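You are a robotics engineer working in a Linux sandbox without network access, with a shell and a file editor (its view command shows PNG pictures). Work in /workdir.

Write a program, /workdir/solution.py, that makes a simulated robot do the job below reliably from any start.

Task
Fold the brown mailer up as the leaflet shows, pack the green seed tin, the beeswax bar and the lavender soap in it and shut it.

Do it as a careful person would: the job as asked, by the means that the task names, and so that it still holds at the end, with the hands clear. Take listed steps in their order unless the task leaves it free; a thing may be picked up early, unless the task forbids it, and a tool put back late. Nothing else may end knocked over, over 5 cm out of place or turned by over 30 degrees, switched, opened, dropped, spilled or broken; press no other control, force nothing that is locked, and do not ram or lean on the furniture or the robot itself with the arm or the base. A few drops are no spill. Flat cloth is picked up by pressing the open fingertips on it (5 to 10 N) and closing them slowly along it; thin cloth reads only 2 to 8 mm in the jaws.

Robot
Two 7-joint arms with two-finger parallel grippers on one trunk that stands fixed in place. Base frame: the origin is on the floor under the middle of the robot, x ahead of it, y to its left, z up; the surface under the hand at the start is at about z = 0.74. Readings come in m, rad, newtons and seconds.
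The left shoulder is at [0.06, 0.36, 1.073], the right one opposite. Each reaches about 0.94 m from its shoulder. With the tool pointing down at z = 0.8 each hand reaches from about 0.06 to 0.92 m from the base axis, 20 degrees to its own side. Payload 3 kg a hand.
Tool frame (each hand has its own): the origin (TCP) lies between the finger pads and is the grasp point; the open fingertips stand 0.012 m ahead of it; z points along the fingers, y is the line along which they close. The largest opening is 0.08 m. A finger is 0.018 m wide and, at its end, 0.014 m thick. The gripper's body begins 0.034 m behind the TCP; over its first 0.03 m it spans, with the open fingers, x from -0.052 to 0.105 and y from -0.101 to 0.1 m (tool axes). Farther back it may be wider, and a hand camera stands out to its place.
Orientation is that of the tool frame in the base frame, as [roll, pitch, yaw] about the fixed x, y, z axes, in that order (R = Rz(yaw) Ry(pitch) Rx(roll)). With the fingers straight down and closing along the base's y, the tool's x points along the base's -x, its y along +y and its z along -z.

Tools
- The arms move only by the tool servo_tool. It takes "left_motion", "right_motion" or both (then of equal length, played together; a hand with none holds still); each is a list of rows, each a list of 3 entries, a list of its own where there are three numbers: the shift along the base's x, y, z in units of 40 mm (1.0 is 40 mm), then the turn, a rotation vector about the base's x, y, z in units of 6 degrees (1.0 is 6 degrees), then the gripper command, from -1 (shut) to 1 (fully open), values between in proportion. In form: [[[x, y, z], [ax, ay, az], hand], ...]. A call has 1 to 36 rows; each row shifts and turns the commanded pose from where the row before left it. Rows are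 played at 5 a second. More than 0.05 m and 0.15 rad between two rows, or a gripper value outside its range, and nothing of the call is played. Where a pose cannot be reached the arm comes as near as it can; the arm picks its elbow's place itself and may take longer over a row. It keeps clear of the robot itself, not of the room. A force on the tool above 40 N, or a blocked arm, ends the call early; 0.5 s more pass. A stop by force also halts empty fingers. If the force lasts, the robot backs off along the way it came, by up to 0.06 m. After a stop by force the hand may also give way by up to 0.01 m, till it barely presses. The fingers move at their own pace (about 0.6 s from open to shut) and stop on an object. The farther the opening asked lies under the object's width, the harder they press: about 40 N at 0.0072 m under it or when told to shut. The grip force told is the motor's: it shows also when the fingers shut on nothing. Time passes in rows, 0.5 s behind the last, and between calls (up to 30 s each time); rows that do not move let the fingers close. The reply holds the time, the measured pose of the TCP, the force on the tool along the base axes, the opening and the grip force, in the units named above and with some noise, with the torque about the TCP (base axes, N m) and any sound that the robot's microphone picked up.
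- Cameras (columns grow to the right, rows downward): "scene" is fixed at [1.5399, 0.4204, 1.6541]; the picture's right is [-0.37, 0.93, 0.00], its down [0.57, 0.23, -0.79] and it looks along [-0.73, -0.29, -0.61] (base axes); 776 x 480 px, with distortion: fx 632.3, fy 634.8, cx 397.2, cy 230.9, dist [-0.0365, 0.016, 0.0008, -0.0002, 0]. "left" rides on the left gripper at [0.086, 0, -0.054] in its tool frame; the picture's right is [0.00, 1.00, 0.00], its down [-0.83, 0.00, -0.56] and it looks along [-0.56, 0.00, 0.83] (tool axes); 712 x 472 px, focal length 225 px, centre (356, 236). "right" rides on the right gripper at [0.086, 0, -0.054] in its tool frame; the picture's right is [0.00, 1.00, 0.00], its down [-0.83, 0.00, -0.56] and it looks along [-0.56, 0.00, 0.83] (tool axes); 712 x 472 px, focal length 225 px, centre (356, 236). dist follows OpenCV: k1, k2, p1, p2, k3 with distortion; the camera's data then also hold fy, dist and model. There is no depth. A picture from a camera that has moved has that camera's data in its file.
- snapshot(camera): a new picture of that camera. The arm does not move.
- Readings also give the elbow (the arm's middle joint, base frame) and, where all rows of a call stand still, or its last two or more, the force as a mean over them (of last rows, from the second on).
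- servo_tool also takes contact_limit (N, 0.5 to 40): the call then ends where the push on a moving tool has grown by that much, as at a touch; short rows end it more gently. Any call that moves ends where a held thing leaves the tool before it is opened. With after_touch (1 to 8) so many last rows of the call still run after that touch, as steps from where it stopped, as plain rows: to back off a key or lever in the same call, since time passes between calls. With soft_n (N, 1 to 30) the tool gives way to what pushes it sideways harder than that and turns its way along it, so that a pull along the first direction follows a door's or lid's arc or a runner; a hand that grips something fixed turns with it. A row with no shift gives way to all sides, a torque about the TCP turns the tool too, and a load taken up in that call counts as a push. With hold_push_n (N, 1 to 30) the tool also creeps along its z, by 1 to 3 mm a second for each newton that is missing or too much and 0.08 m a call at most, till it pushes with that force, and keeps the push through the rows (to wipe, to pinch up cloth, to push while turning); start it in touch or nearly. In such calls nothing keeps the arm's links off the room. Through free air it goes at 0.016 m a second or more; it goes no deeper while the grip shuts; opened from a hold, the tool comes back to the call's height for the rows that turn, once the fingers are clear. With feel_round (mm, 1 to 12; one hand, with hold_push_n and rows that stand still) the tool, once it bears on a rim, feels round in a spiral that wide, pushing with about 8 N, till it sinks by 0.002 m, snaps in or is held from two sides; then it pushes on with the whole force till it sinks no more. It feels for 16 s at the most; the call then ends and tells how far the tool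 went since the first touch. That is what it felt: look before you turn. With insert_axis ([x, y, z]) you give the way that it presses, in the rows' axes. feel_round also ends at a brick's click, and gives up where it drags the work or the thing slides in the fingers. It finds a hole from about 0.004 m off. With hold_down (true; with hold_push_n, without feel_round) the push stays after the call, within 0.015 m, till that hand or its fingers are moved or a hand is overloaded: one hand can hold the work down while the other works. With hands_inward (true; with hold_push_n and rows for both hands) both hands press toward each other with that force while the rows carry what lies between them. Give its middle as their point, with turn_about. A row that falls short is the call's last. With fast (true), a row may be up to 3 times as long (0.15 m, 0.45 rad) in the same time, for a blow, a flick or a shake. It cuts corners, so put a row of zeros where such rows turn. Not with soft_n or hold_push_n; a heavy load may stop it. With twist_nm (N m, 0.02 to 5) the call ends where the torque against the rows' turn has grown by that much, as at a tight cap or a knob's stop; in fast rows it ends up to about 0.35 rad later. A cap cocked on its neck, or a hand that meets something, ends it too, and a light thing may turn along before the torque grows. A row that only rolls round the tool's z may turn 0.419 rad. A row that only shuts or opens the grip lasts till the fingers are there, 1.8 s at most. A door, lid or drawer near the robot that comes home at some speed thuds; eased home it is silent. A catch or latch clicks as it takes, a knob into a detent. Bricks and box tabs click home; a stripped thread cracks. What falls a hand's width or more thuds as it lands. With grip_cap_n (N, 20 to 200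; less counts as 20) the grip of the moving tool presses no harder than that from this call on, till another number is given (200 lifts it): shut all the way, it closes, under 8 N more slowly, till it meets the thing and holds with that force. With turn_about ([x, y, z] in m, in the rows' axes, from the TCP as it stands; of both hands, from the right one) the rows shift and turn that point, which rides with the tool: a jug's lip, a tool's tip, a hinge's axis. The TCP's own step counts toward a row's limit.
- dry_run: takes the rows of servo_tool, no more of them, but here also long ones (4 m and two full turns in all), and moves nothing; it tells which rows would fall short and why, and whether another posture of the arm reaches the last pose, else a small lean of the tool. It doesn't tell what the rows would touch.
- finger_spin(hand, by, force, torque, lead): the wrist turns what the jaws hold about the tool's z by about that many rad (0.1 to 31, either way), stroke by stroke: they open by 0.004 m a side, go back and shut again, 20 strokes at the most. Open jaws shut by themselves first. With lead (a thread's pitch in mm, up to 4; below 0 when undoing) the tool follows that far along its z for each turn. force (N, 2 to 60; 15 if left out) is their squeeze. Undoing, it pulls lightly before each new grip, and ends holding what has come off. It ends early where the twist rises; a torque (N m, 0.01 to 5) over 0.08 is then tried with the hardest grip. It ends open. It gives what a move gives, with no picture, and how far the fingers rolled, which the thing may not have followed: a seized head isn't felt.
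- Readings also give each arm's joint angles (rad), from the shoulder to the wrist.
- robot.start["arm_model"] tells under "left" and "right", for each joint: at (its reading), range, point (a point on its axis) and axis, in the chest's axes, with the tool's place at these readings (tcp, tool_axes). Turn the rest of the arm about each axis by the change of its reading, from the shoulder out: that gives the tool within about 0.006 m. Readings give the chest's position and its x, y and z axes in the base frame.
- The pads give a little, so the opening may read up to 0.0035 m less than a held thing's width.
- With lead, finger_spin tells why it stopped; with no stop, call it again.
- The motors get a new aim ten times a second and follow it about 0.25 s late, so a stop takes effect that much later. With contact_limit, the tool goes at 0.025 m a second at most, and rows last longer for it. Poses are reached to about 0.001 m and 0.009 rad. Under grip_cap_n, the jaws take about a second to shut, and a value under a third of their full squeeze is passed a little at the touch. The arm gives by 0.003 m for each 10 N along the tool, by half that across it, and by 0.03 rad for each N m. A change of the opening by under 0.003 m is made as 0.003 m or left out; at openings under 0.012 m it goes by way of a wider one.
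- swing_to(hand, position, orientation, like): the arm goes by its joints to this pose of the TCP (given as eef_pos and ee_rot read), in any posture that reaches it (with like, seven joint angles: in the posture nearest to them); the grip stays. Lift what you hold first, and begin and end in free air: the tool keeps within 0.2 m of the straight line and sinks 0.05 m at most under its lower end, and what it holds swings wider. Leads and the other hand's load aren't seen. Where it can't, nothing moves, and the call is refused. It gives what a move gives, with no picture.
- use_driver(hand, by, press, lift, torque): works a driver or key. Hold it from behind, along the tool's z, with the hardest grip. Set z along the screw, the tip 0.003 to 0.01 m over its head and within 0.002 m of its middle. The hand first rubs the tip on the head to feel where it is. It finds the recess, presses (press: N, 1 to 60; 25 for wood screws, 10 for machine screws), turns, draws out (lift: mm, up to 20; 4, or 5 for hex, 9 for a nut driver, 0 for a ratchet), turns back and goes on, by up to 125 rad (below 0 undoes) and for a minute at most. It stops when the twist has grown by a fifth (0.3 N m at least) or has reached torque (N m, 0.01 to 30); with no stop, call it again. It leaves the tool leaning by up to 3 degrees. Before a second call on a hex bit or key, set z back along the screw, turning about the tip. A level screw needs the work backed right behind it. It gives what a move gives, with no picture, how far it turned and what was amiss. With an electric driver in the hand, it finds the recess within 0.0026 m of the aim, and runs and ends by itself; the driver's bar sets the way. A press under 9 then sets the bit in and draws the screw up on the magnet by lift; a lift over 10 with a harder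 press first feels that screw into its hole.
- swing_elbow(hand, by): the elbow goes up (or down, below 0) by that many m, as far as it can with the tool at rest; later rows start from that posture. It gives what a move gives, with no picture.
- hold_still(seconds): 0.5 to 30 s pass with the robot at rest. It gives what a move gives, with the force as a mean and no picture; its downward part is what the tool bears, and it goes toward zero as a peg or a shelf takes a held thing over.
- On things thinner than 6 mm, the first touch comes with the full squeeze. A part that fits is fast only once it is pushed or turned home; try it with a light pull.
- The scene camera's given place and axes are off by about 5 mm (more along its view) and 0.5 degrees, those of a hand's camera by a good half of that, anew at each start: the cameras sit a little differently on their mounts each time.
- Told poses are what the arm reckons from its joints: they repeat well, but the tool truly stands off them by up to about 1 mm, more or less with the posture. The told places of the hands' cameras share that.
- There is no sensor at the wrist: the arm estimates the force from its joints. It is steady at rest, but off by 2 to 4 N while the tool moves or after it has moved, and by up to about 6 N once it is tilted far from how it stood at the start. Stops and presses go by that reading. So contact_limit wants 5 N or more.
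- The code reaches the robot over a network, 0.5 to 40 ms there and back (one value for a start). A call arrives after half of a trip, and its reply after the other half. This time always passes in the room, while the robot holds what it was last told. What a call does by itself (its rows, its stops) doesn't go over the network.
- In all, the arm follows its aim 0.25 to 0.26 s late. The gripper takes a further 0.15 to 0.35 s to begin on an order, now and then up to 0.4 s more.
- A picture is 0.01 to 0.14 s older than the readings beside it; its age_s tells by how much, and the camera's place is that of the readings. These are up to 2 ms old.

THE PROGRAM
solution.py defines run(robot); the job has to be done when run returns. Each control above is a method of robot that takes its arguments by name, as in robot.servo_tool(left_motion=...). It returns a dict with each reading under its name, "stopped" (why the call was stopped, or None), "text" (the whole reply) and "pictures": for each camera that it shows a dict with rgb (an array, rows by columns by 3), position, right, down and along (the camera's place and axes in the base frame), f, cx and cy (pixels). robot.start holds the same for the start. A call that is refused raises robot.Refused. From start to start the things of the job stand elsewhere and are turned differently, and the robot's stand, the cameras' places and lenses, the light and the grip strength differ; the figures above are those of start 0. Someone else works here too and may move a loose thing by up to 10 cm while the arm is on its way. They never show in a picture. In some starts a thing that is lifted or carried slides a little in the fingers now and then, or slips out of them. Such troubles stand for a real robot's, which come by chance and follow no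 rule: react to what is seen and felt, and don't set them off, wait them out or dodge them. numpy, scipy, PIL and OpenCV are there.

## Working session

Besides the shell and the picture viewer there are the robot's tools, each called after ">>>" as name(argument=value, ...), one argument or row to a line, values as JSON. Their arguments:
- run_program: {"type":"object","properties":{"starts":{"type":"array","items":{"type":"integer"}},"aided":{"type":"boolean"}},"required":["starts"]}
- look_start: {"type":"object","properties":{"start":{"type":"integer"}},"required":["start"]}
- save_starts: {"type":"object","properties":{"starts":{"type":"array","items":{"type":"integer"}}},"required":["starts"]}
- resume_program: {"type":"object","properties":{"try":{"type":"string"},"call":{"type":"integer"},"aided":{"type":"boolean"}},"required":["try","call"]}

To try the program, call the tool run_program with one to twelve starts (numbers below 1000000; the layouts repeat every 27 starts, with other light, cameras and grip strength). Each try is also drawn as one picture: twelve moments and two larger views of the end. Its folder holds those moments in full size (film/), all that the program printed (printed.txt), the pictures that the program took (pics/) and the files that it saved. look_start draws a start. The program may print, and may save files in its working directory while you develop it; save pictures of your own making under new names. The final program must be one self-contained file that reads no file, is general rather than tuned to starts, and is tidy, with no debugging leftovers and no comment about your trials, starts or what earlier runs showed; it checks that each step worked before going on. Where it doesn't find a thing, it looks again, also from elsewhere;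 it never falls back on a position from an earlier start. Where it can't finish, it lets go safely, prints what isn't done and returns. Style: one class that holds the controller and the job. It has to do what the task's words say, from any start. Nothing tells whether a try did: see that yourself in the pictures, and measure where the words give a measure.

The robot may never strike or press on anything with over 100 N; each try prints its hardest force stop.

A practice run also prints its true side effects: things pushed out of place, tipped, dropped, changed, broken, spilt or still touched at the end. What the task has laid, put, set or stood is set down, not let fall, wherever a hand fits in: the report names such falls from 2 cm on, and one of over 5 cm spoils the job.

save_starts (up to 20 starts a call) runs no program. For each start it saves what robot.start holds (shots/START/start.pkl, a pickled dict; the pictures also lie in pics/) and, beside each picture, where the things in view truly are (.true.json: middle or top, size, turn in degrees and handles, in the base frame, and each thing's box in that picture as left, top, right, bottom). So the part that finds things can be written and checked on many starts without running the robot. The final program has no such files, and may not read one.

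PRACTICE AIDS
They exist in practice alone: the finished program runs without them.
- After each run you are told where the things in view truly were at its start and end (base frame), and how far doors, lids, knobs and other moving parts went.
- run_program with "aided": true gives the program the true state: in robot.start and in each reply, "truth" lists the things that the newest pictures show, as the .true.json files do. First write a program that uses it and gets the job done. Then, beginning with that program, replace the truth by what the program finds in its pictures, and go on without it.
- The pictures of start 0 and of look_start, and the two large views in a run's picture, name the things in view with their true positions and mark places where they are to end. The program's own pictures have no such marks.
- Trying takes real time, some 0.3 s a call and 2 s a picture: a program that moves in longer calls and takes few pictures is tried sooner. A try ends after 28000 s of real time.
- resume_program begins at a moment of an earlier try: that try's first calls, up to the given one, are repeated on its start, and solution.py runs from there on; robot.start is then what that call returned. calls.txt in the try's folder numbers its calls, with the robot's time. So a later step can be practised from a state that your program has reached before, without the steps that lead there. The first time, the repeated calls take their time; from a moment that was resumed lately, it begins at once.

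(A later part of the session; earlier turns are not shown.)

```bash
cd /workdir && cat src/b_core.py
```

```text
class MailerJob:
    def __init__(self, robot):
        self.robot = robot
        self.reply = robot.start
        self.limits = np.array(robot.start["arm_model"]["left"]["range"]).T
        self.aim = {hand: self.pose(hand) for hand in HANDS}
        self.gap = {hand: self.opening(hand) for hand in HANDS}
        self.mounts = {camera: np.zeros(6) for camera in ("scene",) + HANDS}
        self.wood = {camera: np.zeros(3) for camera in self.mounts}
        self.state = np.zeros(3 + len(CREASES))
        self.goods = {}
        self.packed = []
        self.held = self.work_place = None
        self.leaflet = self.support = self.bare = self.clutter = None

    # ------------------------------------------------------------------ readings

    def pose(self, hand):
        axes = Rotation.from_euler("xyz", self.reply[hand + "_ee_rot"]).as_matrix()
        return np.array(self.reply[hand + "_eef_pos"]) * 1000 - TABLE * UP + TIP * axes[:, 2], axes

    def joints(self, hand):
        return np.array(self.reply[hand + "_joint angles"])

    def opening(self, hand):
        return self.reply[hand + "_finger_gap"] * 1000

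    @property
    def centre(self):
        return np.array([*self.state[:2], 0.0])

    @property
    def yaw(self):
        return self.state[2]

    def angle(self, crease):
        return self.state[3 + CREASES.index(crease)]

    def expect(self, angles):
        for crease, angle in angles.items():
            self.state[3 + CREASES.index(crease)] = angle

    def world(self, pose):
        """A pose given about the mailer, in the world."""
        spin = turn(z=self.yaw)
        return (self.centre + spin @ pose[0], spin @ pose[1], *pose[2:])

    def local(self, point):
        return (point - self.centre) @ turn(z=self.yaw)

    def footprint(self, shift=0):
        return self.stencil([panel[3] for panel in PANELS.values()], self.centre + shift, self.yaw)

    @staticmethod
    def folded(state):
        """For each panel, the turn and shift that take it from the flat blank to its place in the world."""
        places = {"floor": (turn(z=state[2]), np.array([*state[:2], 0.0]))}
        for crease, angle in zip(CREASES, state[3:]):
            parent, point, way, _ = PANELS[crease]
            spin, shift = places[parent]
            fold, point = turn(way[1] * angle, -way[0] * angle), np.array([*point, 1.5])
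            places[crease] = spin @ fold, shift + spin @ (point - fold @ point)
        return places

    def card_points(self):
        """World points along the rims of all panels."""
        return np.vstack([rim_points(PANELS[name][3], 18)[0] @ spin.T + shift
                          for name, (spin, shift) in self.folded(self.state).items()])

    # ------------------------------------------------------------------ the arms' shape

    @staticmethod
    def chain(hand, joints):
        """The frames of the seven links and of the fingertips."""
        frame = np.eye(4)
        frame[:3, 3] = SHOULDER[hand]
        frames = []
        for (a, d, twist), angle in zip(LINKS, SENSE[hand] * joints + (0, 0, 0, 0, 0, np.pi, 0)):
            c, s, ct, st = np.cos(angle), np.sin(angle), 1 - abs(twist) / 90, twist / 90
            frame = frame @ [[c, -s, 0, a], [s * ct, c * ct, -st, -st * d], [s * st, c * st, ct, ct * d], [0, 0, 0, 1]]
            frames.append(frame)
        return np.array(frames + [frame @ [[-1, 0, 0, 0], [0, -1, 0, 0], [0, 0, 1, WRIST], [0, 0, 0, 1]]])

    @staticmethod
    def hand_spheres(gap=0.0):
        """Spheres (x, y, z, radius) about the fingertips that cover fingers, gripper, camera and wrist."""
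        body = [(0, y, z, 22) for y in np.linspace(-80, 80, 7) for z in (-68, -100)]
        fingers = [(0, side * (gap / 2 + radius * 0.85), z, radius)
                   for side in (-1, 1) for z, radius in ((-8, 8), (-21, 10), (-36, 13))]
        camera = [(95, 0, -80, 21), (60, 0, -98, 12), (-42, -8, -62, 11), (-42, 8, -62, 11), (-42, 0, -82, 13)]
        return np.array(body + fingers + camera + [(0, 0, z, 45) for z in (-150, -190, -230, -265)])

    def spheres(self, hand, joints, gap=0.0):
        """World spheres that cover a whole arm; the left arm is the right one's mirror image."""
        side = 1 if hand == "right" else -1
        frames = self.chain(hand, joints)
        links = {
            2: [(0, 0, z, 62) for z in (-220, -165, -110, -50)],
            3: [(0, 0, z, 62) for z in (-60, 0, 60)],
            4: [(0, 0, z, 60) for z in (-310, -260, -210)] + [(0, side * 78, z, 35) for z in (-200, -150, -100, -50)]
               + [(0, side * 75, 0, 52)],
            5: [(0, 0, 0, 52), (45, 20, 0, 52)],
            7: self.hand_spheres(gap),
        }
        return np.vstack([np.c_[np.array(balls)[:, :3] @ frames[link, :3, :3].T + frames[link, :3, 3], np.array(balls)[:, 3]]
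                          for link, balls in links.items()])

    def solve(self, hand, pose, joints, rounds=40):
        """Joints that reach a pose by least steps, as the robot's own controller takes them, and the miss."""
        for _ in range(rounds):
            frames = self.chain(hand, joints)
            tip = frames[7, :3, 3]
            error = np.r_[pose[0] - tip, 3.5 * turn_between(frames[7, :3, :3], pose[1])]
            miss = np.linalg.norm(error)
            if miss < 0.5:
                break
            axes = frames[:7, :3, 2] * SENSE[hand][:, None]
            rates = np.c_[np.cross(axes, tip - frames[:7, :3, 3]), 200 * axes].T
            step = rates.T @ np.linalg.solve(rates @ rates.T + 100 * np.eye(6), error * min(1, 80 / miss))
            joints = np.clip(joints + step, *self.limits)
        return joints, miss

    @staticmethod
    def spare_reach(hand, tips, axes):
        """How much farther from the shoulder the wrist could be with the fingertips at these places."""
        wrist = tips - WRIST * axes[:, 2] - SHOULDER[hand]
        along = wrist @ axes[:, 2]
        across = np.linalg.norm(wrist - along[..., None] * axes[:, 2], axis=-1)
        return 719 - np.hypot(along, across - 88)

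    def room(self, points, but=()):
        """How far world points are from the leaflet, the clutter and the loose goods."""
        room = np.maximum(self.at(self.clutter, points), points[..., 2] - CLUTTER)
        if self.leaflet:
            width, depth, height = LEAFLET
            x, y, z = np.moveaxis((points - self.leaflet[0]) @ turn(z=self.leaflet[1]), -1, 0)
            face = (z * depth - y * height) / np.hypot(depth, height)
            room = np.minimum(room, np.max([np.abs(x) - width / 2, face, z - height, y - depth - 50], 0))
        for name, (centre, yaw) in self.goods.items():
            if name not in (*but, *self.packed, self.held):
                beyond = np.abs((points - centre) @ turn(z=yaw)) - np.multiply(GOODS[name][0], (0.5, 0.5, 1))
                room = np.minimum(room, np.linalg.norm(beyond.clip(0), axis=-1))
        return room

    def hand_room(self, tips, axes, gap=0.0, but=()):
        """The room round a hand with its fingertips at each of these places."""
        balls = self.hand_spheres(gap)
        return (self.room(np.asarray(tips)[..., None, :] + balls[:, :3] @ axes.T, but) - balls[:, 3]).min(-1)

    @staticmethod
    def apart(these, those):
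        """For each of these spheres, its distance from the nearest of those."""
        return (np.linalg.norm(these[:, None, :3] - those[:, :3], axis=2) - those[:, 3]).min(1) - these[:, 3]

    def surroundings(self, hand):
        """Spheres over the other arm, both shoulders' columns and the mailer."""
        other = OTHER[hand]
        columns = [(*SHOULDER[side][:2], z, 70) for side in HANDS for z in (20, 100, 180)] + [(*SHOULDER[other], 90)]
        card = self.card_points()
        return np.vstack([self.spheres(other, self.joints(other), self.gap[other]), columns, np.c_[card, np.full(len(card), 4)]])

    def clearances(self, hand, joints, around):
        """The least distance from anything else of the arm's links, and of its hand."""
        balls = self.spheres(hand, joints, self.gap[hand])
        room = np.min([self.apart(balls, around), np.minimum(self.room(balls[:, :3]), balls[:, 2]) - balls[:, 3]], 0)
        links = len(balls) - len(self.hand_spheres())
        return room[2:links].min(), room[links:].min()

    def follow(self, hand, joints, way, around):
        """What it costs to servo through poses from these joints: misses, joints near their ends, narrow passes."""
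        miss, free, room = 0.0, np.inf, np.inf
        for pose in way:
            joints, error = self.solve(hand, pose, joints, 15)
            miss = max(miss, error)
            free = min(free, np.abs(joints - self.limits).min())
            room = min(room, self.clearances(hand, joints, around)[0])
        return 30 * miss + max(0, 40 - 100 * free) ** 2 / 10 + max(0, 50 - room) ** 2 / 10

    def posture(self, hand, way):
        """The cost and the joints of the best posture in which to begin a way."""
        around = self.surroundings(hand)
        now = self.joints(hand)
        heading = bearing(way[0][0] - SHOULDER[hand]) * SENSE[hand][0]
        options = []
        for swivel in (0, 0.7, -0.7, 1.4):
            seed = np.array([np.radians(heading) - 0.8 * swivel, 0.3 + 0.4 * abs(swivel), swivel, 1.9, 0, 0.9, 0])
            rolls = [np.append(seed[:6], roll) for roll in np.linspace(*self.limits[:, 6], 12)]
            seed = min(rolls, key=lambda r: np.linalg.norm(turn_between(self.chain(hand, r)[7, :3, :3], way[0][1])))
            joints, _ = self.solve(hand, way[0], seed)
            cost = self.follow(hand, joints, way, around) + 8 * abs(swivel) + np.abs(joints - now).max()
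            options.append((cost, joints))
            if cost < 8:
                break
        return min(options, key=lambda option: option[0])

    # ------------------------------------------------------------------ moving

    def move(self, left=(), right=(), step=30.0, sweep=7.0, **options):
        """Servo through world poses, both hands in time. Returns why the robot stopped early, if it did."""
        ways = {hand: way for hand, way in zip(HANDS, (left, right)) if len(way)}
        rows = {hand: [] for hand in ways}
        for index in range(max(map(len, ways.values()))):
            legs = {}
            for hand, way in ways.items():
                (was, were), (tip, axes, *gap) = self.aim[hand], way[min(index, len(way) - 1)]
                legs[hand] = tip - was - TIP * (axes - were)[:, 2], turn_between(were, axes)
                self.aim[hand], self.gap[hand] = (np.array(tip, float), axes), gap[0] if gap else self.gap[hand]
            size = max(max(np.linalg.norm(shift) / step, np.linalg.norm(spin) / sweep) for shift, spin in legs.values())
            count = int(size + 0.999) or 1
            for hand, (shift, spin) in legs.items():
                rows[hand] += [[(shift / count / 40).tolist(), (spin / count / 6).tolist(), min(self.gap[hand] / 40 - 1, 1)]] * count
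        for first in range(0, max(map(len, rows.values())), 36):
            self.reply = self.robot.servo_tool(**{hand + "_motion": rows[hand][first:first + 36] for hand in rows}, **options)
            stop = self.reply["stopped"]
            if stop:
                for hand in ways:
                    self.aim[hand] = self.pose(hand)
                if "as much as was asked" in stop or "left the tool" in stop:
                    return stop
                raise RuntimeError(stop)
        for hand in ways:
            if "hold_push_n" not in options and np.linalg.norm(self.pose(hand)[0] - self.aim[hand][0]) > 16:
                raise RuntimeError(f"the {hand} hand fell short")
        return None

    def go(self, hand, *way, **options):
        return self.move(**{hand: way}, **options)

    def work(self, hand, *way, **options):
        """Servo through poses given about the mailer."""
        return self.go(hand, *map(self.world, way), **options)

    def shift(self, hand, by=(0, 0, 0), back=0.0, **options):
        """Move a hand by a world vector and back along its fingers."""
        tip, axes = self.aim[hand]
        return self.go(hand, (tip + by - back * axes[:, 2], axes), **options)

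    def grip(self, hand, gap, force=200):
        self.go(hand, (*self.aim[hand], gap), grip_cap_n=force)

    def wait(self, seconds):
        self.reply = self.robot.hold_still(seconds=seconds)

    def press(self, hand, force, *way):
        """Press along the fingers, through any poses about the mailer, and keep pressing afterwards."""
        way = [self.world(pose) for pose in way] or [self.aim[hand]]
        self.go(hand, *way, *[way[-1]] * 3, step=8, sweep=3, hold_push_n=force, hold_down=True)
        if self.pose(hand)[0][2] > 11:
            raise RuntimeError(f"the {hand} hand is not pressing on flat card")

    def lift_off(self, hand, height=20):
        self.aim[hand] = self.pose(hand)
        self.shift(hand, height * UP, back=8, step=12)
        self.aim[hand] = self.pose(hand)

    def let_go(self, hand, gap=30):
        """Open, and draw back slowly so that the card is not taken along."""
        self.grip(hand, gap)
        tip, axes = self.aim[hand]
        self.go(hand, *[(tip - back * axes[:, 2], axes) for back in (3, 6, 10, 15, 20, 26, 36, 50)])

    def travel(self, hand, *way):
        """Swing to the first of these world poses, in the posture that suits them all, and as high as is needed."""
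        around = self.surroundings(hand)
        goal = self.posture(hand, way)[1]
        routes = []
        for heights in ((0, 0), (150, 0), (150, 150), (260, 0), (0, 260), (260, 260), (350, 350)):
            ends = [(tip + max(0, height - tip[2]) * UP, axes) for (tip, axes, *_), height in zip((self.aim[hand], way[0]), heights)]
            (start, miss), (end, other_miss) = (self.solve(hand, *pair) for pair in zip(ends, (self.joints(hand), goal)))
            room = min(min(self.clearances(hand, start + (end - start) * t, around)) for t in np.linspace(0.05, 0.95, 12))
            routes.append((min(room, 25) - 5 * max(miss + other_miss - 1, 0), ends, end))
            if routes[-1][0] >= 25:
                break
        for room, (start, (tip, axes)), joints in sorted(routes, key=lambda route: -route[0]):
            if room < 0:
                break
            if np.linalg.norm(start[0] - self.aim[hand][0]) > 1:
                self.go(hand, start, step=40)
            try:
                self.reply = self.robot.swing_to(
                    hand=hand, position=((tip - TIP * axes[:, 2] + TABLE * UP) / 1000).tolist(),
                    orientation=Rotation.from_matrix(axes).as_euler("xyz").tolist(), like=joints.tolist())
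            except self.robot.Refused:
                continue
            self.aim[hand] = self.pose(hand)
            if self.reply["stopped"]:
                raise RuntimeError(self.reply["stopped"])
            if np.linalg.norm(tip - way[0][0]) > 1 or way[0][2:] not in ((), (self.gap[hand],)):
                self.go(hand, way[0], step=40)
            return
        raise RuntimeError(f"no free way for the {hand} hand")

    def come(self, hand, *way):
        """Travel to the first of these poses about the mailer."""
        self.travel(hand, *map(self.world, way))

    def park(self, *hands):
        """Take hands up and aside, with their cameras on the mailer."""
        for hand in hands:
            side = SIDE[hand]
            tip = np.array([min(self.centre[0] - 60, 520), self.centre[1] + 230 * side, 300])
            if np.linalg.norm(tip - self.aim[hand][0]) > 40 or self.aim[hand][1][2, 2] > -0.99:
                self.travel(hand, (tip, down(110 * side)))
```

```bash
cd /workdir && cat src/c_see.py
```

```text
    # ------------------------------------------------------------------ pictures

    def view(self, camera, picture):
        """A picture as two log chromas and log brightness, with its camera; the arms are blanked out."""
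        light = np.log(cv2.GaussianBlur(picture["rgb"].astype(np.float32), (0, 0), 0.6) + 6)
        red, green, blue = cv2.split(light)
        view = {
            "camera": camera,
            "tone": cv2.merge([red - green, green - blue, green]),
            "place": np.array(picture["position"]) * 1000 - TABLE * UP,
            "axes": np.array([picture["right"], picture["down"], picture["along"]], float),
            "focal": np.array([picture["f"], picture.get("fy", picture["f"])]),
            "centre": np.array([picture["cx"], picture["cy"]]) - 0.5,
            "dist": picture.get("dist", (0, 0, 0, 0, 0)),
        }
        place, axes = self.eye(view)
        arms = np.zeros(green.shape, np.uint8)
        ring = np.c_[cos(np.arange(0, 360, 30)), sin(np.arange(0, 360, 30))]
        for *middle, radius in np.vstack([self.spheres(hand, self.joints(hand), self.opening(hand)) for hand in HANDS]):
            ray, radius = middle - place, radius + 4
            depth = np.linalg.norm(ray)
            if ray @ axes[2] > radius:
                across = np.linalg.svd(ray[None])[2][1:] * radius / np.sqrt(1 - (radius / depth) ** 2)
                cv2.fillConvexPoly(arms, np.int32(self.project(view, middle + ring @ across)), 1)
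        view["tone"][arms > 0] = np.nan
        return view

    def snap(self, *cameras):
        return [self.view(camera, self.robot.snapshot(camera=camera)["pictures"][camera]) for camera in cameras]

    def eye(self, view):
        """Where the camera of a view truly stands and how it is turned, by its calibrated mount."""
        mount = self.mounts[view["camera"]]
        return view["place"] + mount[:3] @ view["axes"], turn(*mount[3:]) @ view["axes"]

    def project(self, view, points):
        place, axes = self.eye(view)
        local = (points - place) @ axes.T
        x, y = np.moveaxis(local[..., :2] / np.maximum(local[..., 2:], 1e-3), -1, 0).clip(-3, 3)
        k1, k2, p1, p2, k3 = view["dist"]
        r = x * x + y * y
        radial = 1 + r * (k1 + r * (k2 + r * k3))
        bent = [x * radial + 2 * p1 * x * y + p2 * (r + 2 * x * x), y * radial + 2 * p2 * x * y + p1 * (r + 2 * y * y)]
        return np.stack(bent, -1) * view["focal"] + view["centre"]

    @staticmethod
    def sample(view, pixels):
        """The tones at a two-dimensional array of pixels; NaN outside the picture."""
        return cv2.remap(view["tone"], pixels.astype(np.float32), None, cv2.INTER_LINEAR, borderValue=(np.nan,) * 3)

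    def plan_view(self, view, height=0.0):
        """The view laid flat on the level plane at this height."""
        return self.sample(view, self.project(view, np.dstack([GRID, np.full(GRID.shape[:2], height)])))

    @staticmethod
    def stencil(shapes, centre, yaw, shape=GRID.shape[:2], origin=GRID[0, 0]):
        """The cells that these outlines cover when they lie at centre, turned by yaw."""
        mask = np.zeros(shape, np.uint8)
        for outline in shapes:
            cells = (np.array(outline, float) @ turn(z=yaw)[:2, :2].T + centre[:2] - origin) / CELL
            cv2.fillPoly(mask, [np.round(cells[:, ::-1] * 16).astype(np.int32)], 1, shift=4)
        return mask > 0

    @staticmethod
    def distance_to(mask):
        return cv2.distanceTransform((~mask).astype(np.uint8), cv2.DIST_L2, 5) * CELL

    @staticmethod
    def at(field, points):
        """The values of an orthophoto map at world points."""
        cells = np.round((points[..., :2] - GRID[0, 0]) / CELL).astype(int).clip(0, np.array(field.shape[:2]) - 1)
        return field[cells[..., 0], cells[..., 1]]

    @staticmethod
    def oblong(length, width, y=0.0):
        return [(sx * length / 2, y + sy * width / 2) for sx, sy in ((1, 1), (-1, 1), (-1, -1), (1, -1))]

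    def match(self, layers, yaws, allowed):
        """The best place and turn of a pattern. Each layer is a map with the outlines it should fill and avoid."""
        reach = max(np.abs(outline).max() for _, inside, _ in layers for outline in inside) * 1.42
        half = int(reach / CELL)
        frame = dict(shape=(2 * half + 1,) * 2, origin=-half * CELL)
        best = (-np.inf, None, None)
        for yaw in yaws:
            score = 0
            for field, inside, without in layers:
                kernel = self.stencil(inside, np.zeros(2), yaw, **frame) & ~self.stencil(without, np.zeros(2), yaw, **frame)
                score += cv2.filter2D(np.float32(field), -1, np.float32(kernel / kernel.sum()), borderType=cv2.BORDER_CONSTANT)
            cell = np.unravel_index(np.where(allowed, score, -9).argmax(), score.shape)
            if score[cell] / len(layers) > best[0]:
                best = (score[cell] / len(layers), np.append(GRID[cell], 0.0), yaw)
        return best

    # ------------------------------------------------------------------ the table and what stands on it

    def find_blank(self, views):
        """Search the whole table for the flat blank, which is lighter and yellower than the wood."""
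        middle = np.linalg.norm(GRID - (600, 80), axis=2) < 350
        card, told = np.zeros((2, *GRID.shape[:2]))
        for view in views:
            tone = self.plan_view(view)
            brown = np.linalg.norm(tone[..., :2] - (0.2, 0.27), axis=2) < 0.17
            if (brown & middle).sum() > 1000:
                tan = (tone[..., 1] - tone[..., 0]) / 0.2 + tone[..., 2] / 0.8
                card += np.where(brown, (2 * (tan - np.percentile(tan[brown & middle], 30)) - 0.5).clip(0, 1), 0)
                told += np.where(brown, 1, 0.2 * np.isfinite(tan))
        card /= np.maximum(told, 0.2)
        outlines = [panel[3] for panel in PANELS.values()]
        grown = [np.add(outline, shift) for outline in outlines for shift in self.oblong(36, 36)]
        score, centre, yaw = self.match([(card, outlines, []), (1 - card, grown, outlines)], range(-180, 180, 3),
                                        np.linalg.norm(GRID, axis=2) < 1000)
        if score < 0.62:
            return False
        self.state[:3] = *centre[:2], yaw
        return True

    def map_table(self, views):
        """Find the table top, the leaflet and whatever else stands on it."""
        blank = self.distance_to(self.footprint())
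        around = (blank > 10) & (blank < 70)
        tones = [self.plan_view(view) for view in views]
        for camera in self.wood:
            seen = np.vstack([tone[around] for view, tone in zip(views, tones) if view["camera"] == camera])
            self.wood[camera] = np.nanmedian(seen, 0) if np.isfinite(seen).any() else self.wood[camera]
        tones = np.array([cv2.GaussianBlur(tone, (3, 3), 0) - self.wood[view["camera"]] for view, tone in zip(views, tones)])
        wood = (np.abs(tones[..., :2]).max(-1) < 0.09) & (np.abs(tones[..., 2] + 0.15) < 0.65)
        self.bare = self.share(wood, tones)
        top = np.uint8((wood.sum(0) >= 2) & (self.bare >= 0.4) | (self.bare > 0.9))
        top = cv2.morphologyEx(top | np.uint8(blank < 8), cv2.MORPH_OPEN, np.ones((7, 7), np.uint8))
        parts = cv2.connectedComponents(top)[1]
        top = parts == self.at(parts, self.centre)
        cells = np.argwhere(top & (blank > 10))[:, ::-1].astype(np.int32)
        table = cv2.fillConvexPoly(np.zeros(top.shape, np.uint8), cv2.convexHull(cells), 1) > 0
        self.support = self.distance_to(~table)
        self.find_leaflet(views, (blank < 350) & table)
        return table & ~top

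    def map_clutter(self, covered):
        """Whatever covers the table is clutter, unless it is one of the goods or the leaflet hides it."""
        width = LEAFLET[0] / 2
        for name, (centre, yaw) in self.goods.items():
            covered &= ~self.stencil([self.oblong(*np.add(GOODS[name][0][:2], 44))], centre, yaw)
        if self.leaflet:
            covered &= ~self.stencil([[(-width - 20, -25), (width + 20, -25), (width + 500, 400), (-width - 500, 400)]], *self.leaflet)
        covered = cv2.morphologyEx(np.uint8(covered & (self.support > 12)), cv2.MORPH_OPEN, np.ones((7, 7), np.uint8))
        self.clutter = self.distance_to(covered > 0)

    def find_leaflet(self, views, allowed):
        """Match the leaflet's white border along its foot, sides and top; it leans away from its foot."""
        def white(height):
            tones = np.array([self.plan_view(view, height) - self.wood[view["camera"]] for view in views])
            return self.share(self.pale(tones), tones)

        width, depth, height = LEAFLET
        foot, waist, head = white(6), white(height / 3), white(height - 10)
        inner, outer = ([self.oblong(width + more, 10, depth / 3)] for more in (-20, 40))
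        sheet = [self.oblong(width, 10, depth / 3)]
        layers = [(foot, [self.oblong(width, 8, 5)], []), (1 - foot, [self.oblong(width, 12, -10)], []),
                  (self.bare, [self.oblong(width, 12, -12)], []), (head, [self.oblong(width, 8, depth - 8)], []),
                  (waist, sheet, inner), (1 - waist, outer, [self.oblong(width + 8, 14, depth / 3)])]
        score, centre, yaw = self.match(layers, range(-180, 180, 2), allowed)
        self.leaflet = (centre, yaw) if score > 0.55 else None

    @staticmethod
    def share(test, tones):
        """Of the views that show each cell, the share in which it passes a test."""
        return test.sum(0) / np.maximum(np.isfinite(tones[..., 0]).sum(0), 1)

    @staticmethod
    def pale(tones):
        return (tones[..., 0] + tones[..., 1] < -0.22) & (tones[..., 2] > 0.15)

    @staticmethod
    def coloured(tones, name):
        """Where tones, taken against the table's, have the colour of one of the goods."""
        _, chroma, least = GOODS[name]
        return (tones[..., chroma] / least > 1) & (np.abs(tones[..., 1 - chroma]) < 0.25) & (tones[..., 2] > -1.2)

    def find_good(self, name, views, allowed):
        """Search these views for one of the goods: its colour, in its shape, amid table or card."""
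        length, width, height = GOODS[name][0]
        tones = np.array([self.plan_view(view, height) - self.wood[view["camera"]] for view in views])
        whole = self.oblong(length, width)
        band = [self.oblong(26, width + 4)] if name == "beeswax bar" else []
        layers = [(self.share(self.coloured(tones, name), tones), [whole], band)] * 2
        layers += [(self.share(np.abs(tones[..., :2]).max(-1) < 0.13, tones),
                    [self.oblong(length + 44, width + 44)], [self.oblong(length + 20, width + 20)])]
        if band:
            layers += [(self.share(self.pale(tones), tones), [self.oblong(18, width - 8)], [])]
        score, centre, yaw = self.match(layers, range(0, 180, 6), allowed)
        return (centre, yaw) if score > 0.55 else None

    def fit_good(self, name, views, centre, yaw):
        """Fit the outline of one of the goods to its colour; None where it is not there."""
        size = np.array(GOODS[name][0], float)
        corners = np.array(list(itertools.product((-0.5, 0.5), (-0.5, 0.5), (0, 1)))) * size
        ways = np.array([cos(np.arange(0, 360, 15)), sin(np.arange(0, 360, 15))])
        seen = []
        for view in views:
            near = self.project(view, (corners * (1.5, 1.7, 1)) @ turn(z=yaw).T + centre)
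            if near.min() < -20 or (near.max(0) > np.array(view["tone"].shape[1::-1]) + 20).any():
                continue
            mask = cv2.fillConvexPoly(np.zeros(view["tone"].shape[:2], np.uint8), cv2.convexHull(np.int32(near)), 1)
            area = mask.sum()
            mask = cv2.medianBlur(mask & self.coloured(view["tone"] - self.wood[view["camera"]], name), 3)
            if mask.sum() > 0.13 * area:
                seen.append((view, (np.argwhere(mask)[:, ::-1] @ ways).max(0)))
        if not seen:
            return None

        def misses(p):
            body = corners @ turn(z=p[2]).T + (p[0], p[1], centre[2])
            return np.concatenate([(self.project(view, body) @ ways).max(0) - extent for view, extent in seen])

        fit = least_squares(misses, (*centre[:2], yaw), loss="cauchy", f_scale=2.0)
        return np.array([*fit.x[:2], centre[2]]), fit.x[2]
```

```bash
cd /workdir && cat src/e_goods.py
```

```text
    # ------------------------------------------------------------------ choosing where to work

    def station(self, poses, outline, yaw, near, but=()):
        """The place and turn of the mailer, close to these, at which the hands can take their poses.

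        The poses (by hand) and the outline, which has to stay clear, are given about the mailer.
        """
        steps = np.arange(-240, 241, 12)
        places = near + np.array([(x, y, 0) for x in steps for y in steps])
        places = places[self.at(self.support, places) > 50]
        floor = np.array([(-80, -50, 0), (80, -50, 0), (80, 90, 0), (-80, 90, 0)])
        options = []
        for turned in yaw + np.array([0, -10, 10, 20]):
            spin = turn(z=turned)
            fit = np.minimum(self.at(self.support, places[:, None] + floor @ spin.T).min(1) / 12, 1)
            fit = np.minimum(fit, self.room(places[:, None] + np.array(outline) @ spin.T, but).min(1) / 20)
            for hand, way in poses.items():
                for tip, axes, *gap in way:
                    tips, axes = places + spin @ tip, spin @ axes
                    fit = np.min([fit, self.spare_reach(hand, tips, axes) / 25, self.hand_room(tips, axes, *gap, but=but) / 16], 0)
            score = 100 * fit - np.linalg.norm(places - near, axis=1) / 8 - abs(turned - yaw) / 1.5
            options.append((score.max(), places[score.argmax()], turned))
        return max(options, key=lambda option: option[0])[1:]

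    # ------------------------------------------------------------------ the goods

    def grips(self, name, leans):
        """Ways to take one of the goods, the likeliest first: hand, world pose and the width in the jaws."""
        centre, yaw = self.goods[name]
        size = GOODS[name][0]
        card = self.card_points()
        card = np.c_[card, np.zeros(len(card))][card[:, 2] > 8]
        options = []
        for quarter, lean, skew, inset in itertools.product(range(4), leans, (0, -12, 12, -24, 24), (0, 9, 16)):
            width, span = size[1 - quarter % 2], size[quarter % 2]
            gap = min(80, width + 22 + abs(skew) / 2)
            if lean > 0 and (quarter % 2 or skew or inset) or quarter % 2 and (abs(skew) > 12 or inset > span / 2 - 7):
                continue
            spin = turn(z=yaw + 90 * quarter)
            axes = spin @ turn(z=skew) @ down(0, 0, lean)
            tip = centre + spin @ (-inset, 0, 6.4 + 4.5 * sin(abs(lean))) + 5 * axes[:, 2] * (1, 1, 0)
            balls = self.hand_spheres(gap)
            balls[:, :3] = tip + balls[:, :3] @ axes.T
            room = min(self.hand_room(tip, axes, gap, but=[name]), self.apart(balls, card).min() if len(card) else 99)
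            cost = 0.3 * abs(lean) + 0.6 * abs(skew) + inset + 8 * (quarter % 2) + 3 * max(0, 12 - room)
            for hand in HANDS:
                spare = self.spare_reach(hand, tip, axes)
                across = max(0, -SIDE[hand] * centre[1]) / 20
                options.append((cost + across + max(0, 25 - spare) ** 2 / 12, hand, (tip, axes, gap), width))
        return sorted(options, key=lambda option: option[0])

    def pick(self, name, leans):
        """Take one of the goods and lift it a little. Returns the hand, and its pose about the good."""
        for _ in range(5):
            options = [(cost + self.posture(hand, [raised(pose, 70), pose])[0] / 3, hand, pose, width)
                       for cost, hand, pose, width in self.grips(name, leans)[:5]]
            _, hand, (tip, axes, gap), width = min(options, key=lambda option: option[0])
            centre, yaw = self.goods[name]
            hold = (tip - centre) @ turn(z=yaw), turn(z=-yaw) @ axes, gap

            def pose():
                centre, yaw = self.goods[name]
                return centre + turn(z=yaw) @ hold[0], turn(z=yaw) @ hold[1], gap

            self.park(OTHER[hand])
            self.travel(hand, raised(pose(), 70), pose())
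            if self.look_at_good(name, hand) > 25:
                continue
            self.go(hand, raised(pose(), 24), step=15)
            if self.look_at_good(name, hand) < 6 and not self.go(hand, pose(), step=6, contact_limit=8) \
                    and self.look_at_good(name, hand) < 6:
                self.grip(hand, 0, 20)
                self.shift(hand, 12 * UP, step=6)
                if abs(self.opening(hand) - width + 1) < 4.5:
                    self.held = name
                    return hand, hold
                self.shift(hand, -12 * UP, step=6, contact_limit=6)
                self.grip(hand, gap)
            self.shift(hand, 70 * UP, step=15)
            self.look_at_good(name, hand)
        raise RuntimeError(f"could not take hold of the {name}")

    def still_held(self, hand, stop):
        """Check after a move that the jaws have not lost what they carry."""
        if self.opening(hand) < 25:
            name, self.held = self.held, None
            raise RuntimeError(f"the {name} slipped out of the jaws")
        if stop:
            raise RuntimeError(stop)

    def set_down(self, hand):
        """Lower what a hand holds till it rests, let it go and rise."""
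        tip, axes = self.aim[hand]
        self.go(hand, (np.array([*tip[:2], 4 + 4.5 * np.hypot(*axes[:2, 2])]), axes), step=4, contact_limit=6)
        self.grip(hand, self.opening(hand) + 16)
        self.held = None
        self.shift(hand, 60 * UP, step=15)

    def clear_table(self, keep_free):
        """Move the goods out of the cells that the work needs, to places that a hand reaches upright."""
        places = np.dstack([GRID, np.zeros(GRID.shape[:2])])
        spare = np.max([self.spare_reach(hand, places, down(0)) for hand in HANDS], 0)
        hub = self.work_place[0]
        beside = (places[..., 0] < hub[0]) | (np.abs(places[..., 1] - hub[1]) > 300)
        fit = np.min([self.distance_to(keep_free) - 42, self.support - 42, spare - 25, self.room(places, GOODS) - 75], 0)
        fit = np.where(beside, fit, -99)
        for name in sorted(GOODS, key=lambda name: np.linalg.norm(self.goods[name][0])):
            if self.at(fit, self.goods[name][0]) > -12:
                continue
            hand, hold = self.pick(name, (0, -15, -28, -36, -42))
            others = [np.linalg.norm(places - self.goods[other][0], axis=2) - 95 for other in GOODS if other != name]
            score = np.min([fit, *others], 0).clip(None, 4) - np.linalg.norm(places - SHOULDER[hand], axis=2) / 400
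            spot = places[np.unravel_index(score.argmax(), score.shape)]
            self.carry_good(hand, hold, spot)

    def carry_good(self, hand, hold, spot):
        """Carry what a hand holds low over the table, turning it as suits the arm, and set it down at spot."""
        name = self.held
        centre, yaw = self.goods[name]
        around = self.surroundings(hand)
        options = []
        for by, height in itertools.product(range(-180, 181, 30), (34, 90)):
            way = [(centre + (spot - centre) * t + turn(z=yaw + by * t) @ hold[0] + rise * UP, turn(z=yaw + by * t) @ hold[1])
                   for t, rise in [(t, height) for t in np.linspace(0, 1, 9)] + [(1, 0)]]
            room = min(self.hand_room(tip, axes, hold[2] - 10) for tip, axes in way[1:])
            cost = 8 * max(0, 12 - room) + abs(by) / 15 + height / 3
            options.append((cost + self.follow(hand, self.joints(hand), way, around), way, by))
        _, way, by = min(options, key=lambda option: option[0])
        self.still_held(hand, self.go(hand, *way[:-1], raised(way[-1], 10), step=25))
        self.goods[name] = spot, yaw + by
        self.set_down(hand)
        self.look_at_good(name, hand)

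    def pack(self, name):
        """Set one of the goods down in the mailer and slide it to its place, clear of the next one."""
        side, release, rest = PLACES[name]
        width = GOODS[name][0][1]
        hand, _ = self.pick(name, (5,))
        axes = down(-90, -5)
        over, low = (np.array([release, -4.0, 100]), axes), (np.array([release, 1, 17 if side else 22.5]), axes)
        self.still_held(hand, self.shift(hand, 70 * UP, step=20))
        self.come(hand, (np.array([release, -45.0, 105]), axes), over, low)
        self.look()
        self.still_held(hand, self.work(hand, over, raised(low, 20), step=15))
        self.work(hand, low, step=5, contact_limit=8)
        self.grip(hand, width + 7)
        self.held = None
        self.goods[name] = self.world((np.array([rest, 0, 3.0]), axes))[0], self.yaw + 90
        self.packed.append(name)
        self.work(hand, raised(low, 15), step=5)
        if side:
            start, end = (release - side * (width / 2 + 22), rest - side * (width / 2 + 12))
            self.work(hand, (np.array([start, 1, 32]), axes), step=10)
            self.grip(hand, 0)
            self.work(hand, *[(np.array([x, 1, 17]), axes) for x in (start, end, end - side * 8)], step=5)
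        self.work(hand, (np.array([0, -4, 70]), axes), (np.array([0, -35, 150]), axes), step=20)
        self.check_packed(hand)
```

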